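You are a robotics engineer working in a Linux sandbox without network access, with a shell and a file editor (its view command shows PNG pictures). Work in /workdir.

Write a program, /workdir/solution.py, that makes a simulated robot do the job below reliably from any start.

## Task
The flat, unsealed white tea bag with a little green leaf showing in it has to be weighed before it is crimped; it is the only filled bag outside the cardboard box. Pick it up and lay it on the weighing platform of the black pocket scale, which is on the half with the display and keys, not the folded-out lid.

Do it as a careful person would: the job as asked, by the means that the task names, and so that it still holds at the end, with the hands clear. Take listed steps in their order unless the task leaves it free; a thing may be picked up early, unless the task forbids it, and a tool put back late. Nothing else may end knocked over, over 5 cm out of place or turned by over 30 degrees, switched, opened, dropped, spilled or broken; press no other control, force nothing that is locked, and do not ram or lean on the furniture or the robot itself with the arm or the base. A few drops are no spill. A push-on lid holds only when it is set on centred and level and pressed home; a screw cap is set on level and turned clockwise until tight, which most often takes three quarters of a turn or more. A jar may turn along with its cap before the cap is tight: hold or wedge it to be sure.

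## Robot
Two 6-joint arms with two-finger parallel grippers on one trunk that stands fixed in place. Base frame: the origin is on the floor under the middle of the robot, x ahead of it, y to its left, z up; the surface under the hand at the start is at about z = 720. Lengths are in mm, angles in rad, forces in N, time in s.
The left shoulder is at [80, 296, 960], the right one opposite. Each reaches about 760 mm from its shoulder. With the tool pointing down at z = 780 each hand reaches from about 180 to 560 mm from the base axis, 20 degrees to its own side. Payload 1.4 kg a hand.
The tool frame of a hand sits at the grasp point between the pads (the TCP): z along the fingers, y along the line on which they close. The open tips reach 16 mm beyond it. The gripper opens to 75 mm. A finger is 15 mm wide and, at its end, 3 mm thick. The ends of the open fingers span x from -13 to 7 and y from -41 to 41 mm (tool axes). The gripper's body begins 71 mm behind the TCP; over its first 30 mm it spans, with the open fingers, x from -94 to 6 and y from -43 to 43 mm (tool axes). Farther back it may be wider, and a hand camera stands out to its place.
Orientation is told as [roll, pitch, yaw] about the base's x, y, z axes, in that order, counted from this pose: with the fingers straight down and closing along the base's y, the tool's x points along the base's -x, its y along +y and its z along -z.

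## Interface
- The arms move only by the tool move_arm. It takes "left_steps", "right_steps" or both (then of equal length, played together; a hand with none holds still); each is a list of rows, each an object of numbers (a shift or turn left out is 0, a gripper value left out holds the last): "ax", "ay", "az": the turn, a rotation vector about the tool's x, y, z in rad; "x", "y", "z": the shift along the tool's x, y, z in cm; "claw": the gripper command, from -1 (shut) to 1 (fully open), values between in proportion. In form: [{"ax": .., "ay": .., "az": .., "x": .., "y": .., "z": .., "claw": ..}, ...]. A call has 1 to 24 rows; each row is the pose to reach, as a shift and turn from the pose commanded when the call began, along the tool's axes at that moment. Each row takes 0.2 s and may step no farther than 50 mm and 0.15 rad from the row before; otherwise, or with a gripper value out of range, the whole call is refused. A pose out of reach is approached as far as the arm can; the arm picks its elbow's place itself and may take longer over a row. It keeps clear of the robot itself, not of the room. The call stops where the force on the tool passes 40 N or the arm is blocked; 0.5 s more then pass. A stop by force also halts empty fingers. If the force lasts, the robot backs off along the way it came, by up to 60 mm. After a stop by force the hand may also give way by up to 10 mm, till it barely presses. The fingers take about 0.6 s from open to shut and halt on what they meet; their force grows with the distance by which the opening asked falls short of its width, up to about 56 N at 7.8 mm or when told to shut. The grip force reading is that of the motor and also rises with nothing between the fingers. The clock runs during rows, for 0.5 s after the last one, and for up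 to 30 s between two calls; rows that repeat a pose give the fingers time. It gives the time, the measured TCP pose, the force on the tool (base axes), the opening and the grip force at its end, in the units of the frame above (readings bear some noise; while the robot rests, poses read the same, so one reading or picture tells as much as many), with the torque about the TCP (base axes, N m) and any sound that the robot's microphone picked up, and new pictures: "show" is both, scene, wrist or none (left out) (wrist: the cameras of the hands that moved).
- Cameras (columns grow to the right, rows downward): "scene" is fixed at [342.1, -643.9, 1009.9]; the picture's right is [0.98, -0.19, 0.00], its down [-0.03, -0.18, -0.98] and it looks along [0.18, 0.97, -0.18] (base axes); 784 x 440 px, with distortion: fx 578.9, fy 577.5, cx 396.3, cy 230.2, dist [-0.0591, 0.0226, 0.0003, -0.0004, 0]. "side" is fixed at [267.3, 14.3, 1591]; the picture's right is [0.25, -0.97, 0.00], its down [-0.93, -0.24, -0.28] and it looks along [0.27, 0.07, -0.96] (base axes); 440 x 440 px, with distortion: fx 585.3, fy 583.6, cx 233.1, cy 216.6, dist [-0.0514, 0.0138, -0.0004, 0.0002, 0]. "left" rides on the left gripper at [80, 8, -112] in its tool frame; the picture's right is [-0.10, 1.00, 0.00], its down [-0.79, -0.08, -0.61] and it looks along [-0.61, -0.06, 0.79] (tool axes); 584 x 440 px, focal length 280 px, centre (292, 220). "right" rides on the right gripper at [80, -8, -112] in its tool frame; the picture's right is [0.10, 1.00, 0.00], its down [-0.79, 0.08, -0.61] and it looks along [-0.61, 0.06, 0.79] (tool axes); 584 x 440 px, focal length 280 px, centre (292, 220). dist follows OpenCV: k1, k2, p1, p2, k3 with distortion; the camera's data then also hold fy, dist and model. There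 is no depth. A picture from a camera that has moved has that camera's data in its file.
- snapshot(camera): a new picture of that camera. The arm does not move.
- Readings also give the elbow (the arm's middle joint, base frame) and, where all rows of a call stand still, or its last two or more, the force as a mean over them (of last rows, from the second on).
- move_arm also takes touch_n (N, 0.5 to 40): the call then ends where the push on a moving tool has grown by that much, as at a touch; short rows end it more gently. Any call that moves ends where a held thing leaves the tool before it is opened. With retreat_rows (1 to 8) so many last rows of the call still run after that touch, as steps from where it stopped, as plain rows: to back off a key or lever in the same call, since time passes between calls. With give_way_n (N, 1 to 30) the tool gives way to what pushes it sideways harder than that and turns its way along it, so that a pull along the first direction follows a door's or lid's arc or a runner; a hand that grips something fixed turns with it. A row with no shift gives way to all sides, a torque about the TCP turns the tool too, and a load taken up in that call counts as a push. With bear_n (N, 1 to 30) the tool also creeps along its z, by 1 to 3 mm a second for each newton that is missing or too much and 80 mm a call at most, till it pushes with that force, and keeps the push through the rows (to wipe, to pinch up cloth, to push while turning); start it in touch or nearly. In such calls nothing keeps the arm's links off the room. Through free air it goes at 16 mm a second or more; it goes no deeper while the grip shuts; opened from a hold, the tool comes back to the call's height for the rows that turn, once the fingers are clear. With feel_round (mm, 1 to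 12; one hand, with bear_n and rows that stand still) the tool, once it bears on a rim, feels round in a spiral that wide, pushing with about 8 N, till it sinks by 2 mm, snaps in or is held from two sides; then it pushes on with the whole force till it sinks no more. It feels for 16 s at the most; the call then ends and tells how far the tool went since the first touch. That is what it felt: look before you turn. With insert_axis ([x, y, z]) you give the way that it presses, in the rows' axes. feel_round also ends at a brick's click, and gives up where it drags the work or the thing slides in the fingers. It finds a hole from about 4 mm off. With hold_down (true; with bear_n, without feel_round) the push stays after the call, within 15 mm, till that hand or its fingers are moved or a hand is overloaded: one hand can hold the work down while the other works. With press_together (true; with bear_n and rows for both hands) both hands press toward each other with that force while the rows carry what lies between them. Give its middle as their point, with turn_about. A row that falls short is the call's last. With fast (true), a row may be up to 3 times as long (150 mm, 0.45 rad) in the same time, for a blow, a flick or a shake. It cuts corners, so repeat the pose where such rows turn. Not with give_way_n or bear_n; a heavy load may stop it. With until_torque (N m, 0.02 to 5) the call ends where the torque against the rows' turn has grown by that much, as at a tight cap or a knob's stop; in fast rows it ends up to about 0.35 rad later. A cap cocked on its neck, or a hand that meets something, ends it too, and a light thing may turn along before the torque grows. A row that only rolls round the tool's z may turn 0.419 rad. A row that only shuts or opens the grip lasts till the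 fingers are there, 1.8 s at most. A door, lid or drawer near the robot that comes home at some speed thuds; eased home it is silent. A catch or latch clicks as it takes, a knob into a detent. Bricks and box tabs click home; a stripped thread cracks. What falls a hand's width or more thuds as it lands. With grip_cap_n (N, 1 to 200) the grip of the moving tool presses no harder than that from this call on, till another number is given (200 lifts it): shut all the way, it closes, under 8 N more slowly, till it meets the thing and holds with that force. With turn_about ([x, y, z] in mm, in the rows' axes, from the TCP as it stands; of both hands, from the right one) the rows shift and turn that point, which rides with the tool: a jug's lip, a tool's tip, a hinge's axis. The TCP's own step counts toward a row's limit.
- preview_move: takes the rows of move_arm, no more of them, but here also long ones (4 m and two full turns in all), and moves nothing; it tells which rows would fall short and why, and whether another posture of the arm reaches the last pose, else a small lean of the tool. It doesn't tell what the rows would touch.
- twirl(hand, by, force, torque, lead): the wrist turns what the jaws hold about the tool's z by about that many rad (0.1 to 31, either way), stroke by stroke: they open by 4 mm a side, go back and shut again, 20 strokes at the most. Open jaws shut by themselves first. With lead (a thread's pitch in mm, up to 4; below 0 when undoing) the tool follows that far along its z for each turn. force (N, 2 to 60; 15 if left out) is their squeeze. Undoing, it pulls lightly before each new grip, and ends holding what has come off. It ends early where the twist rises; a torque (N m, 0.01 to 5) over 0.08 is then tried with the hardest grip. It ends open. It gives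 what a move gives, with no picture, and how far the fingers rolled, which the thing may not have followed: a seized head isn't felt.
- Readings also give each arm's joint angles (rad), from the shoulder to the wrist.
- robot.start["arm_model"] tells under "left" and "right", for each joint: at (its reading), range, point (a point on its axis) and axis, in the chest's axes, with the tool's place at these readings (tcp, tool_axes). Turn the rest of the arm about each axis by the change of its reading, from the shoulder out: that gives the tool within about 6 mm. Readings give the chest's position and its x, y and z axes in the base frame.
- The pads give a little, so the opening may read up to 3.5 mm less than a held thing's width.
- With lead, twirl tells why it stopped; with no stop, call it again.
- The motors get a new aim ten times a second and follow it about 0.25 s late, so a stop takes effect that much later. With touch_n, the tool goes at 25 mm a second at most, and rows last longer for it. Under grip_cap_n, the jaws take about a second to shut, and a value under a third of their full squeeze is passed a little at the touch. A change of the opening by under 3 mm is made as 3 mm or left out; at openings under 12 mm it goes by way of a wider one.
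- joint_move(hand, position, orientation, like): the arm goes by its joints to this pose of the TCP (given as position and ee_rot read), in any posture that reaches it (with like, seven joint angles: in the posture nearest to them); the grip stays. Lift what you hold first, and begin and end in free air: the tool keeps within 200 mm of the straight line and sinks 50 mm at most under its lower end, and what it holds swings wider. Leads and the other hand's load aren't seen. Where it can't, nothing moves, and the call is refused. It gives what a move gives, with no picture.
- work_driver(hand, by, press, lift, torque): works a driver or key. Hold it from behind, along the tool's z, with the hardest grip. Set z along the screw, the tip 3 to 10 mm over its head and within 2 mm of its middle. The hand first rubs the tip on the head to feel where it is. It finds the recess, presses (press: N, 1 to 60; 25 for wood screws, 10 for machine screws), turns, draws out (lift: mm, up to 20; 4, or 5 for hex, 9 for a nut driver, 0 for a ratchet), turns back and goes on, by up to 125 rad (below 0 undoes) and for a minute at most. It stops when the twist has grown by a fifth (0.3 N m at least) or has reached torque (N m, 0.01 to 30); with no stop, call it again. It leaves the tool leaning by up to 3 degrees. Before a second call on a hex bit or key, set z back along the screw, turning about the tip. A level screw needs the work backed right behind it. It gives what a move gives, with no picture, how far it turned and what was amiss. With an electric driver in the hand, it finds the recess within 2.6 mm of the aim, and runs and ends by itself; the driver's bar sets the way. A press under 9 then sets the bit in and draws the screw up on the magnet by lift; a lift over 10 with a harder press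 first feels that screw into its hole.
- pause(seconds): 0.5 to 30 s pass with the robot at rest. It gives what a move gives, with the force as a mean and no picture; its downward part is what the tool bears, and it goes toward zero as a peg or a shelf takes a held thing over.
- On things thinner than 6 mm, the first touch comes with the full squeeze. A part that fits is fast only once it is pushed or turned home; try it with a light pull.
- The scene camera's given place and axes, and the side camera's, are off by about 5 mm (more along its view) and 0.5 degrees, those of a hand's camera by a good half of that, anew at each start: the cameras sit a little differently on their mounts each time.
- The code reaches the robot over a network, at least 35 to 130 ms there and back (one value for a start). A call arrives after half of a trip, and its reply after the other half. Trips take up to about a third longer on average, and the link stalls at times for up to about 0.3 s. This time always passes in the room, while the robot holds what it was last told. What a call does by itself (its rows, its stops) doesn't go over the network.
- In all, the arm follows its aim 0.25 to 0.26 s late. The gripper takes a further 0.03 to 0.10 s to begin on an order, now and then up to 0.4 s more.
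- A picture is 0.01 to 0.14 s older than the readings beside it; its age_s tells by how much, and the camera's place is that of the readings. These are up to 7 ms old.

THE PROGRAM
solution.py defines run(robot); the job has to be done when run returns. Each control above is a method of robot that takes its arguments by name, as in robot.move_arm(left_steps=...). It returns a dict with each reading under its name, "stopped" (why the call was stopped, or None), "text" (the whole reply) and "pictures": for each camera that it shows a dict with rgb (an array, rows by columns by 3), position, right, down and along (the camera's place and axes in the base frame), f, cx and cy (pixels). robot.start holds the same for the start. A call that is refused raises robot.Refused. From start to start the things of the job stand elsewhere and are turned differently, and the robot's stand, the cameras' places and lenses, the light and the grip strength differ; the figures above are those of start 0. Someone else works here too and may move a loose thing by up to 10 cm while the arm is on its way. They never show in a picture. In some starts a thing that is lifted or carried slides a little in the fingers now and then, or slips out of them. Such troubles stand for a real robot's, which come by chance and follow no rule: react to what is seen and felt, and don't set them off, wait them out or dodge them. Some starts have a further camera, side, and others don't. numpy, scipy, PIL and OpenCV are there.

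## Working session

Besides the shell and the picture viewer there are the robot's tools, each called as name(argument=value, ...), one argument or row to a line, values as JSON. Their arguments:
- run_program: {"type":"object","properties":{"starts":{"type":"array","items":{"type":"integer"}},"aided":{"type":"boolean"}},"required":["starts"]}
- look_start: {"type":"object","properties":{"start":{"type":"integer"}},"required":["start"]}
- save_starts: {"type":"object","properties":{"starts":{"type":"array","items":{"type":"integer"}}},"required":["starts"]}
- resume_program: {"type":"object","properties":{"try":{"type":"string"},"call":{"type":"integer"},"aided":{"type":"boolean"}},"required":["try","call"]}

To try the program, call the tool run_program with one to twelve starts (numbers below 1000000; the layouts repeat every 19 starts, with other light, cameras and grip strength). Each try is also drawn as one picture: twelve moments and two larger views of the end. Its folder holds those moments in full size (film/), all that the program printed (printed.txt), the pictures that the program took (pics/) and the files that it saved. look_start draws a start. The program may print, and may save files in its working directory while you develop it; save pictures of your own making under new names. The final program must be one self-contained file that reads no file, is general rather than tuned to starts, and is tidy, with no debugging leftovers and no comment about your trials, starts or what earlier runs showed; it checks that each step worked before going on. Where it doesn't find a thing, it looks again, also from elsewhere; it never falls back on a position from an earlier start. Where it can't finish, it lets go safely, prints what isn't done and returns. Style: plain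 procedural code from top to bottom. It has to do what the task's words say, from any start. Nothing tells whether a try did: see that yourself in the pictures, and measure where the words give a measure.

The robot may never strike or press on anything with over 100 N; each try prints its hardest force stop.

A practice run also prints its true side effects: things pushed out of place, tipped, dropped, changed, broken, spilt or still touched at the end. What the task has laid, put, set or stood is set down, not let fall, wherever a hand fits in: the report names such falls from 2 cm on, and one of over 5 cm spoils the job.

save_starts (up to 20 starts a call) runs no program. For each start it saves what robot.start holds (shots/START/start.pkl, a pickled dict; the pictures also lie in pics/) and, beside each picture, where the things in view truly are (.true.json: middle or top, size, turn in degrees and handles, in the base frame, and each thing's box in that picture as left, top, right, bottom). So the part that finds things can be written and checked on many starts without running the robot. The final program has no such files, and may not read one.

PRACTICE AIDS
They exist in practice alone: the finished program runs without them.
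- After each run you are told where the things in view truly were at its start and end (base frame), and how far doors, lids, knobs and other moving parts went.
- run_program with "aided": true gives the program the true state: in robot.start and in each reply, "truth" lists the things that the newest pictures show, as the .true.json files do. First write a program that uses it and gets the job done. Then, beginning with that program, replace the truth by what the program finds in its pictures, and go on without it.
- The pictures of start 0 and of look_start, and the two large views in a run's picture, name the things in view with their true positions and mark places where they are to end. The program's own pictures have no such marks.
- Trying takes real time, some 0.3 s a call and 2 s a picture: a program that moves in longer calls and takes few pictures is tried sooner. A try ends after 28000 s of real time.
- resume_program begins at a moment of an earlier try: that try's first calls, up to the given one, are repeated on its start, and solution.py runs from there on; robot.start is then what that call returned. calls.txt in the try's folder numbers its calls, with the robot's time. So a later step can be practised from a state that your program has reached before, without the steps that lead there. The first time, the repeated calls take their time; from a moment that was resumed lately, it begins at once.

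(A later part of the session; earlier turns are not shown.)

View /workdir/runs/019_start209/film.png

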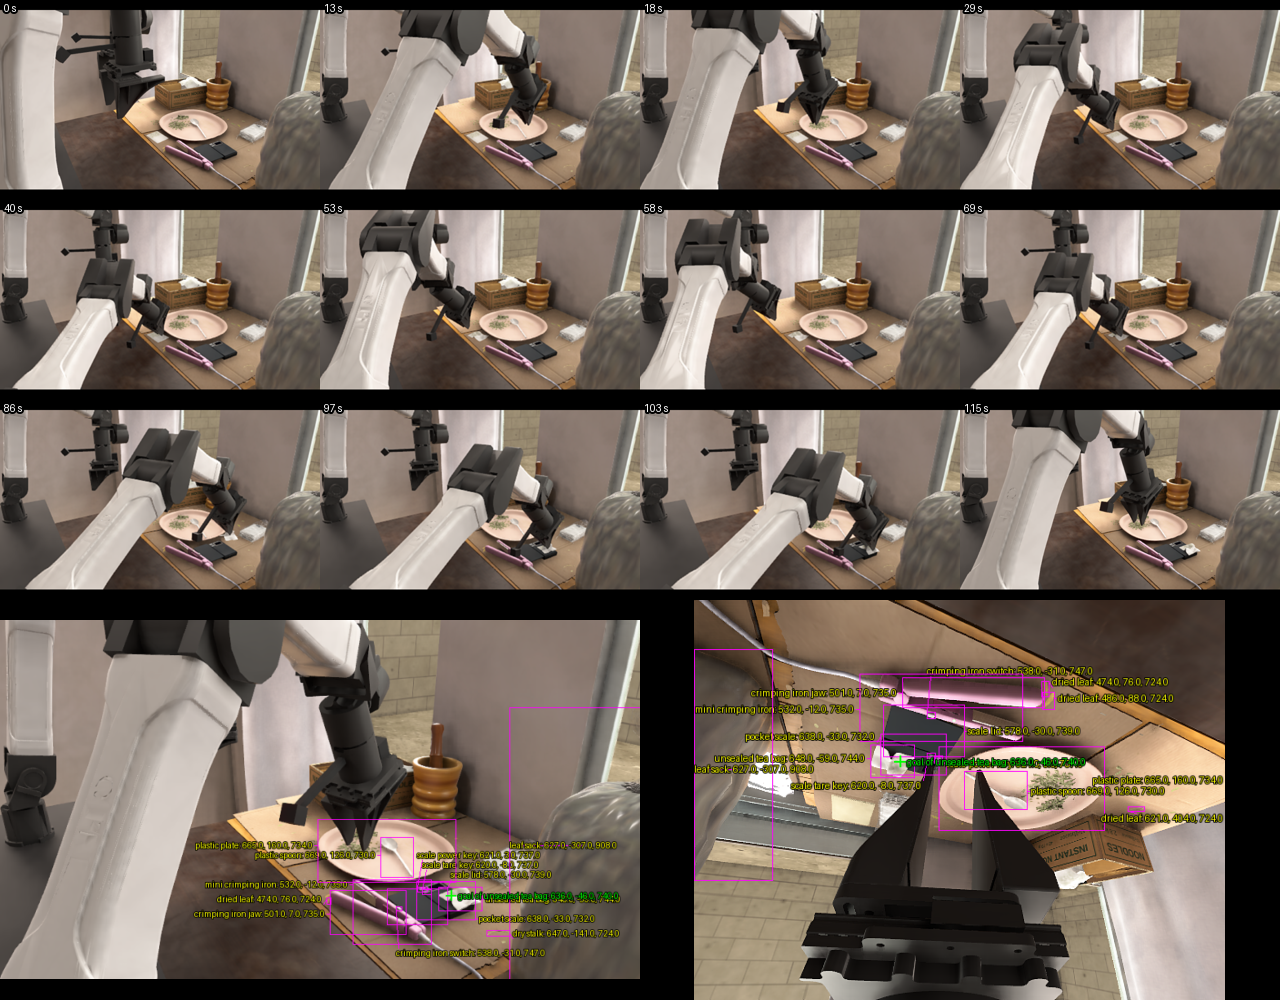

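```bash
cd /workdir && cat solution.py | sed -n 1,380p
```

```text
"""Lays the loose tea bag on the weighing platform of the pocket scale.

The right hand leans outward to reach both, pinches a small fold in the middle of the bag,
carries it low and smooths the fold out again as it lets go. Bag and scale are found in the
hand's own camera by fitting their shapes, which also tells how far the hand truly leans.
Lengths are in mm, angles in rad, forces in N, places in the base frame.
"""
import cv2
import numpy as np
from scipy.ndimage import map_coordinates
from scipy.optimize import least_squares
from scipy.spatial.transform import Rotation

UP = np.array([0.0, 0.0, 1.0])
TOOL_DOWN = np.diag([-1.0, 1.0, -1.0])
TIP = np.array([5.0, 0.0, 16.0])  # lowest corner of the leaning fingers, in tool axes
SHOULDER = np.array([60.0, -300.0, 960.0])
LEFT_PARK = np.array([330.0, 340.0, 905.0])
WORK_MIDDLE = np.array([540.0, 20.0, 725.0])
WORK_REACH = 280.0
LOOKOUTS = [((450, -20, 880), 0.35, 0.38), ((430, 90, 880), 0.7, 0.38),  # fingertips, azimuth, tilt
            ((450, -120, 880), 0.15, 0.38), ((400, 30, 870), 0.6, 0.1)]

BAG_SIZE = np.array([72.5, 56.5])
BAG_SLOPE = 0.02  # it rises towards the end with the leaf, its x
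FLAT = 0.5  # mean miss of a flat bag's border from its rectangle
LIKE_FLAT, LIKE_CREASED = -8.0, 7.0  # highest cost of a patch that is taken for the bag
SCALE_HEIGHT = 17.0  # the scale's frame: origin on the platform's middle, x towards the lid
SCALE_OUTLINE = np.array([120.0, 88.0])
SCALE_MIDDLE = np.array([28.5, -13.5, 0.0])
SCALE_KEYS = [(17.0, -38.0, -2.0), (17.0, -49.0, -2.0)]
SCALE_DISPLAY = (-11.3, -43.5, -4.0)
DOUBT = np.array([100, 100, 12, 2, 0.05, 0.05])  # of a first guess: x, y, z, yaw, the hand's lean about x and y

ROUNDS = 8
CENTRED = 17.0
TABLE_FORCE = 7.0
LIGHT_FORCE = 1.5  # on the scale, or on anything else that stands on the table
FOLD = 0.8  # least opening of fingers that have caught a fold


# Geometry

def turn(vector):
    return Rotation.from_rotvec(vector).as_matrix()


def placed(points, place, yaw):
    return np.asarray(points, float) @ turn([0, 0, yaw]).T + place


def heading(angle):
    return np.array([np.cos(angle), np.sin(angle), 0.0])


def bearing(place):
    return np.arctan2(place[1] - SHOULDER[1], place[0] - SHOULDER[0])


def apart(a, b):
    return np.linalg.norm((a - b)[:2])


def slab(middle, size, bottom, top, radius):
    """Corner points of a level slab with rounded corners."""
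    points = []
    for k, signs in enumerate([(1, 1), (-1, 1), (-1, -1), (1, -1)]):
        for angle in np.radians(90 * k + np.array([0, 45, 90])):
            x, y = middle[:2] + (np.array(size) / 2 - radius) * signs + radius * heading(angle)[:2]
            points += [(x, y, bottom), (x, y, top)]
    return np.array(points)


BAG_CORNERS = np.array([[*(BAG_SIZE / 2 * signs), z] for z in (-0.5, -2.0)
                        for signs in [(1, 1), (-1, 1), (-1, -1), (1, -1)]])
BAG_SHAPE = [slab((0, 0), BAG_SIZE, -2.0, -0.5, 2) @ turn([0, BAG_SLOPE, 0])]
DISPLAY_SHAPE = [slab(SCALE_DISPLAY, (26.5, 13), -4, -4, 0.2)]
SCALE_SHAPE = [slab((0, 0), (52, 58), -4, 0, 3),
               slab((-2, -13.5), (60, 88), -SCALE_HEIGHT, -4, 5),
               slab((59, -13.5), (58, 86), -2, 0, 5)]


def hand_axes(reading, hand="right"):
    return Rotation.from_euler("xyz", reading[hand + "_ee_rot"]).as_matrix() @ TOOL_DOWN


def tip_place(reading, hand="right"):
    return np.array(reading[hand + "_position"]) + hand_axes(reading, hand) @ TIP


# The hand's camera

def project(view, points, lean):
    """Pixels of these points; lean is the hand's true turn about its tips from where it is read."""
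    error = turn(lean)
    eye = view["tip"] + error @ (view["eye"] - view["tip"])
    local = (np.asarray(points, float) - eye) @ error @ view["axes"]
    return view["f"] * local[..., :2] / np.maximum(local[..., 2:], 1.0) + view["centre"]


def on_plane(view, pixels, z):
    """Where the rays through these pixels meet the level plane at height z."""
    error = turn(view["lean"])
    eye = view["tip"] + error @ (view["eye"] - view["tip"])
    flat = (np.asarray(pixels, float) - view["centre"]) / view["f"]
    rays = np.concatenate([flat, np.ones_like(flat[..., :1])], -1) @ (error @ view["axes"]).T
    return eye + rays * (z - eye[2]) / np.minimum(rays[..., 2:], -0.02)


def hull_mask(view, pixels, margin=0):
    mask = np.zeros(view["rgb"].shape[:2], np.uint8)
    cv2.fillConvexPoly(mask, cv2.convexHull(np.int32(np.round(pixels))), 1)
    return cv2.dilate(mask, cv2.getStructuringElement(cv2.MORPH_ELLIPSE, (2 * margin + 1,) * 2)) > 0


def make_view(reading, picture, lean):
    """The picture with its geometry; "clear" marks the pixels that the gripper doesn't cover."""
    axes = hand_axes(reading)
    view = {"rgb": np.float32(picture["rgb"]), "eye": np.array(picture["position"]),
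            "axes": np.column_stack([picture["right"], picture["down"], picture["along"]]),
            "f": picture["f"], "centre": np.array([picture["cx"], picture["cy"]]) - 0.5,
            "tip": tip_place(reading), "lean": axes @ lean}
    half = reading["right_grip_width"] / 2
    finger = np.array([(7, 0, 16), (7, 3, 16), (-8, 0, 16), (7, 0, -68), (7, 27, -68), (7, 27, -55), (-40, 0, -62)])
    parts = [[(x, y, z) for x in (-40, 7) for y in (-44, 44) for z in (-110, -62)],
             finger + [0, half, 0], (finger + [0, half, 0]) * [1, -1, 1]]
    covers = [project(view, np.array(part) @ axes.T + reading["right_position"], np.zeros(3)) for part in parts]
    view["clear"] = ~np.any([hull_mask(view, pixels, 9) for pixels in covers], axis=0)
    return view


def sample(image, pixels):
    return map_coordinates(image, [pixels[..., 1], pixels[..., 0]], order=1, cval=0.0, output=float)


def warmth(view):
    """Low on the black scale; high on cardboard, even in shadow, and on light things."""
    return np.maximum(view["rgb"][..., 0] - 0.6 * view["rgb"][..., 2], 0)


def whiteness(view):
    """High on white things; low on cardboard, on pink and on dark things."""
    return np.maximum(view["rgb"][..., 1:].min(2) - 0.5 * view["rgb"][..., 0], 0)


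def ground_colour(view):
    """The cardboard's colour in this picture: the median over the work place, without its darkest third."""
    pixels = np.moveaxis(np.indices(view["clear"].shape)[::-1], 0, -1)
    away = np.linalg.norm(on_plane(view, pixels, WORK_MIDDLE[2]) - WORK_MIDDLE, axis=2)
    colours = view["rgb"][view["clear"] & (away < WORK_REACH)]
    return np.median(colours[colours[:, 0] >= np.percentile(colours[:, 0], 33)], axis=0) + 5


def paleness(view, ground):
    """High on light things without colour, however they are shaded; tells the creased bag from the pink plate."""
    shares = (cv2.GaussianBlur(view["rgb"], (0, 0), 0.7) + 5) / ground
    hue = np.log(shares[..., 1:].min(2) / shares[..., 0])
    return 300 * np.clip(hue, 0, 1) * np.clip((shares[..., 1] - 0.7) / 0.3, 0, 1)


# Fitting a shape to a picture; a pose is x, y, z, yaw and the hand's lean about x and y

def pose_pixels(view, points, pose):
    return project(view, placed(points, pose[:3], pose[3]), np.r_[pose[4:], view["lean"][2]])


def pose_parts(view, pose):
    return {"place": pose[:3], "yaw": pose[3], "lean": np.r_[pose[4:], view["lean"][2]]}


def solve_pose(misses, weights, pose, start):
    return least_squares(lambda p: np.r_[misses(p) * weights, (p - start) / DOUBT], pose,
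                         x_scale=[1, 1, 1, 0.01, 0.01, 0.01], max_nfev=8).x


def silhouette(view, shape, pose):
    """Points on the shape's silhouette (in its own frame), their pixels and outward normals."""
    hulls, found = [], []
    for part in shape:
        pixels = np.float32(pose_pixels(view, part, pose))
        order = cv2.convexHull(pixels, returnPoints=False)[:, 0]
        hulls.append((part[order], pixels[order]))
    for k, (corners, pixels) in enumerate(hulls):
        others = [other for j, (_, other) in enumerate(hulls) if j != k]
        for a in range(len(pixels)):
            edge = pixels[a - 1] - pixels[a]
            length = np.linalg.norm(edge)
            if not 5 < length < 2000:
                continue
            normal = np.array([edge[1], -edge[0]]) / length
            normal *= np.sign(normal @ (pixels[a] - pixels.mean(0)))
            shares = (np.arange(int(length / 3)) + 0.5) / int(length / 3)
            points = corners[a] + shares[:, None] * (corners[a - 1] - corners[a])
            for point, pixel in zip(points, pose_pixels(view, points, pose)):
                if all(cv2.pointPolygonTest(other, tuple(pixel + 2 * normal), True) < -1.5 for other in others):
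                    found.append(np.r_[point, pixel, normal])
    found = np.reshape(found, (-1, 7))
    return found[:, :3], found[:, 3:5], found[:, 5:]


def nearest_edges(view, image, shape, pose, reach):
    """For each visible point of the silhouette: the point, its normal, the edge found along that, its strength."""
    points, pixels, normals = silhouette(view, shape, pose)
    ticks = np.arange(-reach, reach + 0.25, 0.25)
    lines = pixels[:, None] + ticks[:, None] * normals[:, None]
    seen = sample(np.float32(view["clear"]), lines).min(1, initial=1) > 0.99
    points, normals, lines = points[seen], normals[seen], lines[seen]
    drop = sample(image, lines - normals[:, None]) - sample(image, lines + normals[:, None])
    best = np.arange(len(drop)), (drop * (1 - 0.5 * (ticks / reach) ** 2)).argmax(1)
    return points, normals, lines[best], drop[best]


def fit_edges(view, layers, guess, reaches):
    """Fits shapes that move as one, each lighter in its own image than its surroundings."""
    start = np.r_[guess["place"], guess["yaw"], guess["lean"][:2]]
    layers = [(cv2.GaussianBlur(image, (0, 0), 0.7), shape) for image, shape in layers]
    zoom = view["f"] / np.linalg.norm(guess["place"] - view["eye"])
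    pose = start
    for reach in np.maximum(np.array(reaches) * zoom, 3):
        found = [nearest_edges(view, image, shape, pose, reach) for image, shape in layers]
        points, normals, edges, strength = map(np.concatenate, zip(*found))
        if len(points) < 25:
            return None

        def misses(p):
            return ((pose_pixels(view, points, p) - edges) * normals).sum(1)

        weights = np.clip(strength / max(np.median(strength), 4.0), 0, 1) / reach
        for _ in range(3):
            pose = solve_pose(misses, weights / np.hypot(1, misses(pose) / (0.3 * reach)), pose, start)
    return dict(pose_parts(view, pose), fit=np.mean((np.abs(misses(pose)) < 1.5) & (strength > 6)))


# The scale

def box_sum(image, size):
    return cv2.boxFilter(np.float32(image), -1, size, normalize=False, borderType=cv2.BORDER_CONSTANT)


def scale_guesses(view, middle, reach):
    """Middles and turns of dark level rectangles of the open scale's size: the best two, each also crosswise."""
    level = np.log(cv2.GaussianBlur(warmth(view), (0, 0), 1) + 8)
    step, peaks, guesses = 3.0, [], []
    ticks = np.arange(-reach - 80, reach + 80, step)
    grid = np.stack(np.meshgrid(ticks, ticks, [0.0]), -1)[:, :, 0]
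    inner = tuple(int(n) | 1 for n in SCALE_OUTLINE / step)
    outer = (inner[0] + 12, inner[1] + 12)
    for degrees in range(0, 180, 10):
        points = placed(grid, middle, np.radians(degrees))
        pixels = np.float32(project(view, points, view["lean"]))
        valid = cv2.remap(np.uint8(view["clear"]), pixels, None, cv2.INTER_NEAREST)
        image = cv2.remap(level, pixels, None, cv2.INTER_LINEAR) * valid
        area, total = box_sum(valid, inner), box_sum(image, inner)
        ring, ring_total = box_sum(valid, outer) - area, box_sum(image, outer) - total
        contrast = ring_total / np.maximum(ring, 1) - total / np.maximum(area, 1)
        score = contrast * np.sqrt(np.maximum(area * ring, 0) / np.maximum(area + ring, 1))
        score[np.linalg.norm(grid, axis=2) > reach] = 0
        tops = (score > 0) & (score == cv2.dilate(score, np.ones(inner, np.uint8)))
        peaks += [(value, point, degrees) for value, point in zip(score[tops], points[tops])]
    for _, point, degrees in sorted(peaks, key=lambda peak: -peak[0]):
        near = [other for place, other in guesses if apart(point, place) < 70]
        if len(guesses) < 4 and all((degrees - other) % 180 == 90 for other in near):
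            guesses.append((point, degrees))
    return [(point, np.radians(degrees)) for point, degrees in guesses]


def spot_level(view, scale, spot, size):
    """Logarithm of the brightness of a spot on the scale; nan where it is hidden."""
    ticks = np.linspace(-0.5, 0.5, 7)
    grid = np.array([(x * size[0], y * size[1], 0) for x in ticks for y in ticks])
    pixels = project(view, placed(grid + spot, scale["place"], scale["yaw"]), scale["lean"])
    seen = sample(np.float32(view["clear"]), pixels) > 0.99
    return np.log(np.median(sample(view["rgb"].mean(2), pixels[seen])) + 10) if seen.mean() > 0.3 else np.nan


def fit_scale(view, guess):
    """Fits the open scale near a guess; "keys" tells how much lighter its keys are than its display."""
    body = -12 * np.sqrt(warmth(view) + 4), SCALE_SHAPE
    display = -12 * np.sqrt(view["rgb"].mean(2) + 4), DISPLAY_SHAPE
    scale = fit_edges(view, [body], guess, (12, 10, 7, 4))
    scale = scale and fit_edges(view, [body, display], scale, (4, 2.5, 2))
    if not scale or scale["fit"] < 0.5:
        return None
    keys = np.mean([spot_level(view, scale, key, (11, 6)) for key in SCALE_KEYS])
    return dict(scale, keys=keys - spot_level(view, scale, SCALE_DISPLAY, (18, 8)))


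def scale_middle(scale):
    return placed(SCALE_MIDDLE, scale["place"], scale["yaw"])


def is_scale(fit, known):
    """The keys tell the platform from the lid; where they are hidden, the scale must stand as it stood."""
    if not fit or not np.isnan(fit["keys"]):
        return bool(fit) and fit["keys"] > 0.9
    return bool(known) and apart(fit["place"], known["place"]) < 30 and np.cos(fit["yaw"] - known["yaw"]) > 0.99


def best_scale(view, guesses, known):
    fits = [fit_scale(view, {"place": place, "yaw": yaw, "lean": view["lean"]}) for place, yaw in guesses]
    return max((fit for fit in fits if is_scale(fit, known)), key=lambda fit: fit["fit"], default=None)


def guesses_round(scale, spread):
    shifts = [np.zeros(3)] + [spread * heading(angle) for angle in np.arange(6) * np.pi / 3]
    return [(scale["place"] + shift, scale["yaw"]) for shift in shifts]


def find_scale(view, known):
    """Searches round where the scale was last seen, or else the whole work place."""
    middle, reach = (scale_middle(known), 150) if known else (WORK_MIDDLE + SCALE_HEIGHT * UP, WORK_REACH)
    guesses = [(placed(-SCALE_MIDDLE, centre, turned), turned)
               for centre, yaw in scale_guesses(view, middle, reach) for turned in (yaw, yaw + np.pi)]
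    rough = best_scale(view, guesses + (guesses_round(known, 15) if known else []), known)
    scale = rough and best_scale(view, guesses_round(rough, 6), known)
    return scale if scale and scale["fit"] > 0.55 else None


# The bag

def plane_middle(view, contour, z):
    """Middle and area of what a contour encloses, taken to lie level at height z."""
    moments = cv2.moments(cv2.convexHull(np.float32(on_plane(view, contour, z)[:, :2])))
    area = max(moments["m00"], 1e-6)
    return np.array([moments["m10"] / area, moments["m01"] / area, z]), area


def white_patches(view, image, middle, reach):
    """Compact light patches in the image, of roughly the bag's size, each cut where its border is steepest."""
    white = cv2.GaussianBlur(image, (0, 0), 0.8)
    slope = np.hypot(*np.gradient(white)) + 0.01
    free = cv2.erode(np.uint8(view["clear"]), np.ones((5, 5)), borderValue=0) > 0
    patches, kept = [], []
    for cut in np.geomspace(8, 120, 24):
        mask = cv2.morphologyEx(np.uint8((white > cut) & view["clear"]), cv2.MORPH_OPEN, np.ones((3, 3)))
        for contour in cv2.findContours(mask, cv2.RETR_EXTERNAL, cv2.CHAIN_APPROX_NONE)[0]:
            contour = contour[:, 0]
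            border = contour[free[contour[:, 1], contour[:, 0]]]
            if len(border) < 40:
                continue
            centre, area = plane_middle(view, contour, middle[2])
            flat = np.float32(on_plane(view, contour, middle[2])[:, :2])
            _, sides, degrees = cv2.minAreaRect(flat)
            grazing = view["eye"][2] - centre[2] < 0.38 * apart(view["eye"], centre)
            if grazing or apart(centre, middle) > reach or not 0.55 < area / BAG_SIZE.prod() < 2.4 or min(sides) < 40:
                continue
            solid = cv2.contourArea(flat) / area
            at = border[:, 1], border[:, 0]
            steep = np.percentile(slope[at], 25)
            if solid > 0.7 and steep > 0.05 * (cut + 15):
                patches.append({"centre": centre, "yaw": np.radians(degrees), "contour": contour, "border": border,
                                "inset": np.clip((white[at] - cut) / slope[at], 0, 1.5),
                                "steep": steep * solid ** 2, "sharp": steep / (cut + 15)})
    for patch in sorted(patches, key=lambda patch: -patch["steep"]):
        if all(apart(patch["centre"], other["centre"]) > 30 for other in kept):
            kept.append(patch)
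    return kept


def fit_bag(view, patch):
    """Fits the flat bag to a patch; "cost" is low for a sharp, light, bag-shaped patch with green in it."""
    zoom = view["f"] / np.linalg.norm(patch["centre"] - view["eye"])

    def misses(pose):
        corners = pose_pixels(view, BAG_CORNERS, pose)
        sides = corners[:4] - np.roll(corners[:4], 1, 0)
        normals = sides[:, ::-1] * [-1, 1] / np.linalg.norm(sides, axis=1, keepdims=True)
        return (patch["border"] @ normals.T - (corners @ normals.T).max(0)).max(1) + patch["inset"]

    fits = []
    for yaw in (patch["yaw"], patch["yaw"] + np.pi / 2):
        start = np.r_[patch["centre"], yaw, view["lean"][:2]]
        pose, spread = start, 10.0
        for _ in range(4):
            weights = np.sqrt(20 / len(patch["border"])) / np.hypot(spread, misses(pose))
            pose = solve_pose(misses, weights, pose, start)
            spread = max(1.5 * np.mean(np.abs(misses(pose))), 0.4)
        rough = np.mean(np.abs(misses(pose))) / zoom
        cost = 8 * np.log(rough + 0.3) + np.sum(((pose - start) / DOUBT)[2:] ** 2)
        fits.append(dict(pose_parts(view, pose), rough=rough, cost=cost, contour=patch["contour"]))
```

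```bash
cd /workdir && cat solution.py | sed -n 380,730p
```

```text
        fits.append(dict(pose_parts(view, pose), rough=rough, cost=cost, contour=patch["contour"]))
    bag = min(fits, key=lambda fit: fit["cost"])
    inside = hull_mask(view, patch["contour"]) & view["clear"]
    red, green, blue = (view["rgb"][inside] + 1).T
    leaf = (2 * green - red - blue) / green
    bag["cost"] -= 40 * min(patch["sharp"], 0.25) + 60 * min(np.percentile(leaf, 90) - np.median(leaf), 0.05)
    spots = on_plane(view, np.argwhere(inside)[:, ::-1], patch["centre"][2])
    if (spots[leaf >= np.percentile(leaf, 85)].mean(0) - patch["centre"]) @ heading(bag["yaw"]) < 0:
        bag["yaw"] += np.pi
    bag["flat"] = bag["rough"] < FLAT and len(patch["border"]) > 0.8 * len(patch["contour"])
    if not bag["flat"]:
        bag.update(place=patch["centre"], lean=view["lean"])
    return bag


def is_white(view, patch, ground):
    inside = hull_mask(view, patch["contour"]) & view["clear"]
    red, green, blue = (np.median(view["rgb"][inside], axis=0) + 5) / ground
    return green > 0.95 and min(green, blue) > 1.07 * red


def find_bag(view, middle, reach, worst):
    """The white patch near this place that is most like the bag, if it is like it at all."""
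    ground = ground_colour(view)
    patches = [patch for image in (whiteness(view), paleness(view, ground))
               for patch in white_patches(view, image, middle, reach)]
    bags = [fit_bag(view, patch) for patch in patches if is_white(view, patch, ground)]
    bag = min((bag for bag in bags if bag["cost"] < worst), key=lambda bag: bag["cost"], default=None)
    if bag and bag["flat"]:
        edges = fit_edges(view, [(whiteness(view), BAG_SHAPE)], bag, (2, 2))
        if edges and edges["fit"] > 0.9:
            bag.update(edges)
    return bag


def without(view, contour):
    return dict(view, clear=view["clear"] & ~hull_mask(view, contour, 3))


def without_held_bag(view):
    """Leaves out the large white patches round the fingertips, where a held bag hangs."""
    ring = [view["tip"] + 48 * heading(angle) - drop * UP for angle in np.arange(0, 6.2, 0.4) for drop in (-5, 20)]
    near = hull_mask(view, project(view, ring, view["lean"])) & view["clear"]
    white = cv2.GaussianBlur(whiteness(view), (0, 0), 1)
    cut = 0.35 * np.sum(np.percentile(white[near], [25, 95]))
    light = cv2.morphologyEx(np.uint8(near & (white > cut)), cv2.MORPH_OPEN, np.ones((3, 3)))
    _, labels, sizes, _ = cv2.connectedComponentsWithStats(light)
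    large = light * (sizes[labels, cv2.CC_STAT_AREA] > 700)
    return dict(view, clear=view["clear"] & (cv2.dilate(large, np.ones((11, 11))) == 0))


# Moving the hand; arm holds its last reading, its aim, its lean in tool axes and the table's height as felt

def stance(azimuth, tilt):
    """Tool axes with the fingers leaning out towards this azimuth and closing on a level line."""
    return turn([0, 0, azimuth]) @ turn([0, -tilt, 0]) @ TOOL_DOWN


def working_stance(arm, place, azimuth):
    """Leans just enough to reach the place with a bent elbow, with both fingertips truly level."""
    tilt = 0.68 + (apart(place, SHOULDER) - 640) / 230 + 0.3 * (azimuth - bearing(place)) ** 2
    axes = stance(azimuth, np.clip(tilt, 0.6, 0.94))
    return turn(-heading(azimuth) * (heading(azimuth) @ axes @ arm["lean"])) @ axes


def squared_azimuth(place, yaw):
    """The azimuth within easy reach that is most nearly square with this direction."""
    easy = bearing(place) - 0.15
    return easy + np.clip((yaw - easy + np.pi / 4) % (np.pi / 2) - np.pi / 4, -0.28, 0.28)


def rows_between(start, goal, step):
    """Rows that take the fingertips straight from one aim (place, axes) to another, and then rest."""
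    shift = start[1].T @ (goal[0] - start[0])
    spin = Rotation.from_matrix(start[1].T @ goal[1]).as_rotvec()
    count = int(np.clip(np.ceil(max(np.linalg.norm(shift) / step, np.linalg.norm(spin) / 0.08)), 1, 22))
    rows = []
    for share in np.minimum(np.arange(1, count + 3) / count, 1):
        offset = shift * share + TIP - turn(spin * share) @ TIP
        rows.append(dict(zip(("x", "y", "z", "ax", "ay", "az"), map(float, np.r_[offset / 10, spin * share]))))
    return rows


def tip(arm):
    return tip_place(arm["reading"])


def holds_bag(arm):
    return 0.15 < arm["reading"]["right_grip_width"] < 5


def set_fingers(robot, arm, opening):
    arm["reading"] = robot.move_arm(right_steps=[{"claw": opening / 37.5 - 1}] * 2)


def aim_at(robot, arm, place, axes, step):
    """Aims the fingertips at a place, which may lie beyond what they touch."""
    arm["reading"] = reading = robot.move_arm(right_steps=rows_between(arm["aim"], (place, axes), step))
    arm["aim"] = (tip(arm), hand_axes(reading)) if reading["stopped"] else (place, axes)


def go_to(robot, arm, place, axes, step=15):
    """Moves through free air; tells whether the fingertips got there, give or take the joints' friction."""
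    aim_at(robot, arm, place, axes, step)
    arrived = np.linalg.norm(place - tip(arm)) < 22
    if not arrived:
        arm["aim"] = tip(arm), hand_axes(arm["reading"])
    return arrived


def touch_down(robot, arm, spot, axes):
    """Lowers the tips onto what lies at the spot, till they lag behind their aim more than friction makes them."""
    for _ in range(14):
        place, aim_axes = arm["aim"]
        lag, height = tip(arm)[2] - place[2], tip(arm)[2] - spot[2]
        if lag > (14 if height < 8 else 22):
            return True
        if height < -25:
            break
        shift = np.r_[0.7 * (spot - tip(arm))[:2], -np.clip(height - 2, 4, 12)]
        aim_at(robot, arm, place + shift, axes @ hand_axes(arm["reading"]).T @ aim_axes, 6)
        if arm["reading"]["stopped"]:
            break
    return False


def press(robot, arm, force):
    """Bends the soft arm's aim so that the tips bear straight down without skidding."""
    out = heading(bearing(tip(arm)))
    place = tip(arm) - 8 * UP - force * (6.2 * UP + 4.8 * out)
    aim_at(robot, arm, place, turn(force * 0.02 * np.cross(UP, out)) @ arm["aim"][1], 5)


def lift_off(robot, arm):
    """Lets up, then rises from the shoulder alone at first, so that the tips don't drag while that joint sticks."""
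    spot, axes = tip(arm), hand_axes(arm["reading"])
    aim_at(robot, arm, spot, axes, 5)
    radius = spot - SHOULDER
    swing = turn(np.cross(radius, UP) * 24 / np.sum(radius[:2] ** 2))
    aim_at(robot, arm, SHOULDER + swing @ radius, swing @ axes, 6)
    go_to(robot, arm, spot + 60 * UP - 22 * heading(bearing(spot)), axes, 10)


# Looking

def look(robot, arm):
    """Lets the soft arm settle, and takes a picture."""
    arm["reading"] = robot.pause(seconds=0.5)
    return make_view(arm["reading"], robot.snapshot(camera="right")["pictures"]["right"], arm["lean"])


def look_at(robot, arm, place, azimuth, distance, aside=0.0):
    """Points the fingers at a place from this far off, and looks."""
    axes = working_stance(arm, place, azimuth)
    go_to(robot, arm, place - distance * axes[:, 2] + aside * axes[:, 1], axes)
    return look(robot, arm)


def look_around(robot, arm, finder):
    for place, azimuth, tilt in LOOKOUTS:
        go_to(robot, arm, np.array(place, float), stance(azimuth, tilt))
        found = finder(look(robot, arm))
        if found:
            return found
    return None


def note_lean(arm, thing):
    arm["lean"] = hand_axes(arm["reading"]).T @ thing["lean"]


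def scale_in_view(arm, view, known):
    scale = find_scale(without_held_bag(view) if holds_bag(arm) else view, known)
    if scale and known:
        note_lean(arm, scale)
    return scale


def locate_scale(robot, arm, scale):
    """Finds the scale from close by, starting where it was last seen."""
    for _ in range(3):
        scale = scale or look_around(robot, arm, lambda view: scale_in_view(arm, view, None))
        if not scale:
            return None
        middle = scale_middle(scale)
        for swing, above in ((-0.15, 10), (-0.4, 55)):
            view = look_at(robot, arm, middle + above * UP, bearing(middle) + swing, 115)
            found = scale_in_view(arm, view, scale)
            if found:
                return found
        scale = None
    return None


def sight_from_aside(robot, arm, view, bag, azimuth, worst):
    """Places a creased bag, whose size tells nothing of its height, by a second look from the side."""
    other_view = look_at(robot, arm, bag["place"], azimuth, 110, 70)
    other = find_bag(other_view, bag["place"], 50, worst)
    if not other:
        return bag
    pairs = [(plane_middle(view, bag["contour"], z)[0], plane_middle(other_view, other["contour"], z)[0])
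             for z in bag["place"][2] + np.arange(-25, 35)]
    return dict(bag, place=np.mean(min(pairs, key=lambda pair: apart(*pair)), axis=0))


def locate_bag(robot, arm, bag, worst):
    """Finds the bag from close by, starting where it was last seen."""
    for _ in range(5):
        bag = bag or look_around(robot, arm, lambda view: find_bag(view, WORK_MIDDLE, WORK_REACH, worst))
        if not bag:
            return None
        expected = bag["place"]
        azimuth = squared_azimuth(expected, bag["yaw"])
        view = look_at(robot, arm, expected, azimuth, 110)
        bag = find_bag(view, expected, 140, worst)
        if not bag or apart(bag["place"], expected) > 50:
            continue
        if not bag["flat"]:
            return sight_from_aside(robot, arm, view, bag, azimuth, worst)
        note_lean(arm, bag)
        expected = bag["place"]
        bag = find_bag(look_at(robot, arm, expected, squared_azimuth(expected, bag["yaw"]), 60), expected, 140, worst)
        if bag and apart(bag["place"], expected) < 20:
            note_lean(arm, bag)
            return bag
    return None


# The job

def park_left(robot):
    start = tip_place(robot.start, "left"), hand_axes(robot.start, "left")
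    robot.move_arm(left_steps=rows_between(start, (LEFT_PARK, stance(-0.4, 0.1)), 25))


def pick_up(robot, arm, bag, opening):
    """Pinches a fold in the bag's middle and lifts it; gives the bag's turn from the hand's azimuth."""
    azimuth = squared_azimuth(bag["place"], bag["yaw"])
    axes = working_stance(arm, bag["place"], azimuth)
    set_fingers(robot, arm, opening)
    if not go_to(robot, arm, bag["place"] + 28 * UP, axes):
        return None
    if touch_down(robot, arm, bag["place"], axes):
        table = arm.setdefault("table", tip(arm)[2])
        press(robot, arm, TABLE_FORCE if tip(arm)[2] < table + 9 else LIGHT_FORCE)
        set_fingers(robot, arm, 0)
        if not holds_bag(arm) or arm["reading"]["right_grip_width"] < FOLD:
            set_fingers(robot, arm, opening)
    lift_off(robot, arm)
    return bag["yaw"] - azimuth if holds_bag(arm) else None


def lay_down(robot, arm, spot, azimuth, opening):
    """Sets the bag down, and opens the fingers on it so that they draw the fold flat again; tells whether it did."""
    axes = working_stance(arm, spot, azimuth)
    landed = go_to(robot, arm, spot + 28 * UP, axes) and holds_bag(arm) and touch_down(robot, arm, spot, axes)
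    if landed:
        press(robot, arm, LIGHT_FORCE)
        set_fingers(robot, arm, opening + 2)
    lift_off(robot, arm)
    return landed


def deliver(robot, arm, scale, twist, opening):
    """Carries the held bag over the platform, looks again and lays it down; gives the scale as then seen."""
    for _ in range(5):
        azimuth = squared_azimuth(scale["place"], scale["yaw"] - twist)
        go_to(robot, arm, scale["place"] + 48 * UP, working_stance(arm, scale["place"], azimuth))
        if not holds_bag(arm):
            return None
        found = scale_in_view(arm, look(robot, arm), scale)
        if found and apart(found["place"], tip(arm)) < 25 and lay_down(robot, arm, found["place"], azimuth, opening):
            return found
        scale = found or locate_scale(robot, arm, scale)
        if not scale or not holds_bag(arm):
            return None
    return None


def lies_on_platform(robot, arm, scale):
    """Looks whether the bag lies on the middle of the platform."""
    middle, centred = scale_middle(scale), False
    for swing, distance in ((-0.15, 115), (-0.4, 140), (0.1, 100)):
        view = look_at(robot, arm, middle, bearing(middle) + swing, distance)
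        bag = find_bag(view, scale["place"] + 3 * UP, 60, LIKE_CREASED)
        if not bag:
            continue
        found = find_scale(without(view, bag["contour"]), scale)
        platform = found or scale
        centre, _ = plane_middle(dict(view, lean=platform["lean"]), bag["contour"], platform["place"][2] + 4)
        centred = apart(centre, platform["place"]) < CENTRED
        if found:
            break
    return centred


def lay_back(robot, arm, bag, twist, opening):
    azimuth = bag["yaw"] - twist
    go_to(robot, arm, bag["place"] + 60 * UP, working_stance(arm, bag["place"], azimuth))
    lay_down(robot, arm, bag["place"], azimuth, opening)


def do_job(robot, arm):
    """Gives None when the bag lies on the platform, else what isn't done."""
    park_left(robot)
    set_fingers(robot, arm, 8)
    scale = locate_scale(robot, arm, None)
    if not scale:
        return "the scale was not found, so the bag was left where it lay"
    bag, misses = None, 0
    for attempt in range(ROUNDS):
        bag = locate_bag(robot, arm, bag, LIKE_CREASED if attempt else LIKE_FLAT)
        if not bag:
            return "the tea bag was not found, and is not known to lie on the scale"
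        opening = min(18 + 5 * misses, 33)
        twist = pick_up(robot, arm, bag, opening)
        if twist is None:
            misses += 1
            continue
        reached = deliver(robot, arm, scale, twist, opening)
        if reached:
            scale = reached
            if lies_on_platform(robot, arm, scale):
                return None
            bag = dict(bag, place=scale["place"])
        elif holds_bag(arm):
            lay_back(robot, arm, bag, twist, opening)
            return "the platform was lost from sight or out of reach, so the bag was taken back"
        else:
            set_fingers(robot, arm, opening)
            bag = dict(bag, place=np.r_[tip(arm)[:2], bag["place"][2]])
    return "the tea bag does not lie on the middle of the platform"


def run(robot):
    arm = {"reading": robot.start, "aim": (tip_place(robot.start), hand_axes(robot.start)), "lean": np.zeros(3)}
    undone = do_job(robot, arm)
    place, azimuth, tilt = LOOKOUTS[0]
    go_to(robot, arm, np.array(place, float), stance(azimuth, tilt))
    print("Not done: " + undone + "." if undone else "The tea bag lies on the weighing platform.")
```

```bash
cd /workdir && ls runs/019_start209 runs/019_start209/pics runs/019_start209/film && python3 -c "
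import glob
from PIL import Image
fs=sorted(glob.glob('runs/019_start209/pics/*right.png'))
print(fs)
fs=fs[-6:]
ims=[Image.open(f).convert('RGB') for f in fs]
W=Image.new('RGB',(584*3,440*2))
for i,im in enumerate(ims): W.paste(im,((i%3)*584,(i//3)*440))
W.save('dev/m209.png')
"; cat dev/dbg.py; cat dev/ls.py
```

```text
runs/019_start209:
calls.txt
film
film.png
pics
printed.txt
solution.py

runs/019_start209/film:
00_0s.png
01_13s.png
02_18s.png
03_29s.png
04_40s.png
05_53s.png
06_58s.png
07_69s.png
08_86s.png
09_97s.png
10_103s.png
11_115s.png

runs/019_start209/pics:
000_left.json
000_left.png
000_right.json
000_right.png
000_scene.json
000_scene.png
000_side.json
000_side.png
006_right.json
006_right.png
010_right.json
010_right.png
014_right.json
014_right.png
018_right.json
018_right.png
021_right.json
021_right.png
041_right.json
041_right.png
044_right.json
044_right.png
065_right.json
065_right.png
083_right.json
083_right.png
['runs/019_start209/pics/000_right.png', 'runs/019_start209/pics/006_right.png', 'runs/019_start209/pics/010_right.png', 'runs/019_start209/pics/014_right.png', 'runs/019_start209/pics/018_right.png', 'runs/019_start209/pics/021_right.png', 'runs/019_start209/pics/041_right.png', 'runs/019_start209/pics/044_right.png', 'runs/019_start209/pics/065_right.png', 'runs/019_start209/pics/083_right.png']


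import pickle, sys
np.set_printoptions(precision=1, suppress=True, linewidth=200)
LOG = []
def true_thing(r, name):
    return next((t for t in r.get("truth") or [] if t["name"] == name), None)
class Spy:
    def __init__(self, robot):
        self.robot = robot; self.start = self.last = robot.start; self.Refused = robot.Refused; LOG.append(("start", robot.start))
    def __getattr__(self, name):
        def call(**kw):
            r = getattr(self.robot, name)(**kw)
            if name != "preview_move":
                f = sys._getframe(1); names = []; lean = None
                while f and f.f_code.co_name != "run":
                    names.append(f.f_code.co_name)
                    if "arm" in f.f_locals: lean = f.f_locals["arm"]["lean"]
                    f = f.f_back
                self.last = r if name != "snapshot" else dict(self.last, pictures=r["pictures"], truth=r.get("truth"))
                LOG.append(("<".join(names), dict(self.last, call=name, kw=kw, lean=lean)))
                if name != "snapshot" and r.get("stopped"): print("STOP", names[1:3], r["stopped"][:110])
            return r
        return call
_run = run
def run(robot):
    try: _run(Spy(robot))
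    finally: pickle.dump(LOG, open("log.pkl", "wb"))
import sys,pickle,numpy as np
sys.path.insert(0,'dev')
from main import *
np.set_printoptions(precision=1,suppress=True,linewidth=200)
L=pickle.load(open(sys.argv[1]+'/log.pkl','rb'))
for i,(tag,r) in enumerate(L):
    t=''
    for th in r.get('truth') or []:
        if r.get('call')=='snapshot' and th['name'] in('unsealed tea bag',):
            t+=' %s %s'%(th['name'][-3:],np.array(th.get('centre',th.get('top'))))
    print(i,'%.1f'%r['clock'],tag.replace('<do_job','').replace('nudge<','')[:24],tip_place(r),'w%.1f g%.0f'%(r['right_grip_width'],r['right_grip_force']),np.degrees(r['right_joint angles'])[[0,1,3,4,5]],np.array(r['right_wrist_force']),t)
```

View /workdir/dev/m209.png

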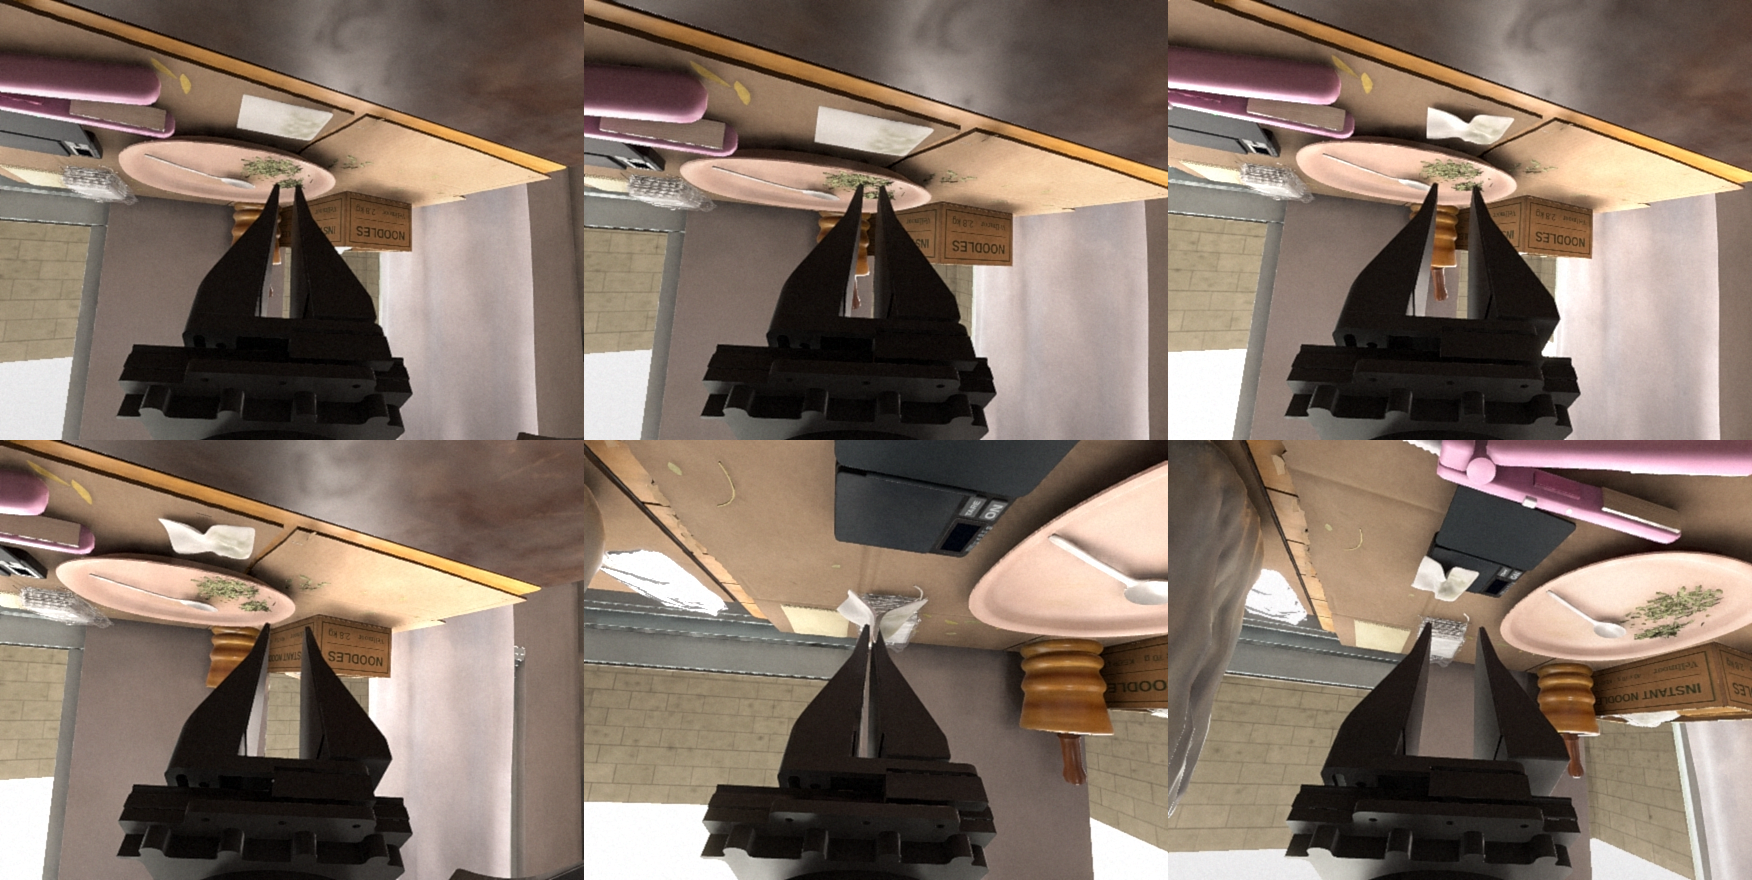

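```bash
cd /workdir && cat dev/main.py dev/dbg.py > solution.py && cp dev/main.py dev/main_v4.py
```

```text
(no output)
```

run_program(
  starts=[209,204],
  aided=true,
)

```text
start 209: the program ran to its end; ended at 88 s after 47 calls; force stops 0; side effects: none; picture: runs/020_start209/film.png
truly, at the start (base frame, mm): unsealed tea bag middle [499.0, 163.0, 725.0], its own corners [[521.0, 203.0, 726.0], [467.0, 196.0, 726.0], [477.0, 126.0, 725.0], [531.0, 134.0, 725.0]], 100% lying open; scale platform top [636.0, -46.0, 740.0], turned 178.0 degrees; dried leaf middle [486.0, 88.0, 724.0], turned 8.0 degrees; dried leaf middle [474.0, 76.0, 724.0], turned 45.0 degrees; crimping iron jaw middle [501.0, 7.0, 735.0], turned to 16.0 degrees (shut 16.0, open 0.0); crimping iron switch middle [538.0, -31.0, 747.0], slid to 7.0 (shut 0.0, open 7.0); mini crimping iron middle [532.0, -12.0, 735.0], turned 93.0 degrees; scale lid middle [577.0, -30.0, 739.0], turned to 179.5 degrees (shut 0.0, open 180.0); plastic plate middle [665.0, 160.0, 734.0], turned -90.0 degrees; plastic spoon middle [669.0, 126.0, 730.0], turned 71.0 degrees; dried leaf middle [621.0, 404.0, 724.0], turned -28.0 degrees; scale power key middle [621.0, 3.0, 737.0], slid to -0.0 (shut 0.0, open 2.0); scale tare key middle [620.0, -8.0, 737.0], slid to -0.0 (shut 0.0, open 2.0)
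truly, at the end (base frame, mm): unsealed tea bag middle [635.0, -48.0, 743.0], its own corners [[668.0, -25.0, 741.0], [615.0, -10.0, 741.0], [607.0, -78.0, 747.0], [661.0, -74.0, 741.0]], 93% lying open; scale platform top [636.0, -46.0, 740.0], turned 178.0 degrees; crimping iron jaw middle [501.0, 7.0, 735.0], turned to 16.0 degrees (shut 16.0, open 0.0); crimping iron switch middle [538.0, -31.0, 747.0], slid to 7.0 (shut 0.0, open 7.0); mini crimping iron middle [532.0, -12.0, 735.0], turned 93.0 degrees; dried leaf middle [474.0, 76.0, 724.0], turned 45.0 degrees; scale lid middle [577.0, -30.0, 739.0], turned to 179.9 degrees (shut 0.0, open 180.0); dried leaf middle [486.0, 88.0, 724.0], turned 8.0 degrees; scale tare key middle [620.0, -7.0, 737.0], slid to -0.0 (shut 0.0, open 2.0); scale power key middle [621.0, 3.0, 737.0], slid to -0.0 (shut 0.0, open 2.0); pocket scale middle [638.0, -33.0, 732.0], turned 178.0 degrees; dry stalk middle [647.0, -141.0, 724.0], turned -90.0 degrees; plastic spoon middle [669.0, 126.0, 730.0], turned 71.0 degrees; plastic plate middle [665.0, 160.0, 734.0], turned -90.0 degrees; leaf sack middle [627.0, -307.0, 908.0], turned -90.0 degrees; dried leaf middle [621.0, 404.0, 724.0], turned -28.0 degrees
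truly, parts that move: crimping iron jaw turns from 16 (shut) to 0 (open) degrees: 16 at the start, 16 to 16 on the way, 16 at the end; crimping iron switch slides from 0 (shut) to 7 (open) mm: 7 at the start, 7 to 7 on the way, 7 at the end; scale lid turns from 0 (shut) to 180 (open) degrees: 179.5 at the start, 179.5 to 179.9 on the way, 179.9 at the end; scale power key slides from 0 (shut) to 2 (open) mm: -0 at the start, -0 to -0 on the way, -0 at the end; scale tare key slides from 0 (shut) to 2 (open) mm: -0 at the start, -0 to -0 on the way, -0 at the end
The tea bag lies on the weighing platform.

start 204: the program ran to its end; ended at 84 s after 47 calls; force stops 0; side effects: none; picture: runs/020_start204/film.png
truly, at the start (base frame, mm): unsealed tea bag middle [499.0, 113.0, 725.0], its own corners [[521.0, 153.0, 726.0], [467.0, 146.0, 726.0], [477.0, 76.0, 725.0], [531.0, 84.0, 725.0]], 100% lying open; scale platform top [657.0, -120.0, 740.0], turned -171.0 degrees; dried leaf middle [486.0, 38.0, 724.0], turned 8.0 degrees; dried leaf middle [474.0, 26.0, 724.0], turned 45.0 degrees; crimping iron jaw middle [501.0, -43.0, 735.0], turned to 16.0 degrees (shut 16.0, open 0.0); mini crimping iron middle [532.0, -62.0, 735.0], turned 93.0 degrees; dried leaf middle [545.0, 348.0, 724.0], turned 15.0 degrees; scale lid middle [597.0, -116.0, 739.0], turned to 180.0 degrees (shut 0.0, open 180.0); plastic plate middle [665.0, 110.0, 734.0], turned -90.0 degrees; plastic spoon middle [669.0, 76.0, 730.0], turned 71.0 degrees; dried leaf middle [621.0, 354.0, 724.0], turned -28.0 degrees; scale power key middle [633.0, -74.0, 737.0], slid to -0.0 (shut 0.0, open 2.0); scale tare key middle [634.0, -85.0, 737.0], slid to -0.0 (shut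 0.0, open 2.0); leaf sack middle [627.0, -357.0, 908.0], turned -90.0 degrees; pocket scale middle [657.0, -106.0, 732.0], turned -171.0 degrees; dried leaf middle [601.0, 428.0, 724.0], turned -55.0 degrees
truly, at the end (base frame, mm): unsealed tea bag middle [661.0, -131.0, 743.0], its own corners [[687.0, -102.0, 741.0], [632.0, -101.0, 742.0], [640.0, -167.0, 742.0], [692.0, -151.0, 743.0]], 89% lying open; scale platform top [657.0, -120.0, 740.0], turned -171.0 degrees; crimping iron jaw middle [501.0, -43.0, 735.0], turned to 16.0 degrees (shut 16.0, open 0.0); crimping iron switch middle [539.0, -81.0, 747.0], slid to 7.0 (shut 0.0, open 7.0); dried leaf middle [474.0, 26.0, 724.0], turned 45.0 degrees; mini crimping iron middle [532.0, -62.0, 735.0], turned 93.0 degrees; dried leaf middle [486.0, 38.0, 724.0], turned 8.0 degrees; scale lid middle [597.0, -116.0, 739.0], turned to 180.0 degrees (shut 0.0, open 180.0); scale power key middle [633.0, -74.0, 737.0], slid to -0.0 (shut 0.0, open 2.0); scale tare key middle [634.0, -85.0, 737.0], slid to -0.0 (shut 0.0, open 2.0); pocket scale middle [657.0, -106.0, 732.0], turned -171.0 degrees; dried leaf middle [545.0, 348.0, 724.0], turned 15.0 degrees; plastic spoon middle [669.0, 76.0, 730.0], turned 71.0 degrees; plastic plate middle [665.0, 110.0, 734.0], turned -90.0 degrees; dried leaf middle [601.0, 428.0, 724.0], turned -55.0 degrees; dried leaf middle [621.0, 354.0, 724.0], turned -28.0 degrees
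truly, parts that move: crimping iron jaw turns from 16 (shut) to 0 (open) degrees: 16 at the start, 16 to 16 on the way, 16 at the end; scale lid turns from 0 (shut) to 180 (open) degrees: 180 at the start, 180 to 180 on the way, 180 at the end; scale power key slides from 0 (shut) to 2 (open) mm: -0 at the start, -0 to -0 on the way, -0 at the end; scale tare key slides from 0 (shut) to 2 (open) mm: -0 at the start, -0 to -0 on the way, -0 at the end; crimping iron switch slides from 0 (shut) to 7 (open) mm: 7 at the start, 7 to 7 on the way, 7 at the end
The tea bag lies on the weighing platform.
```

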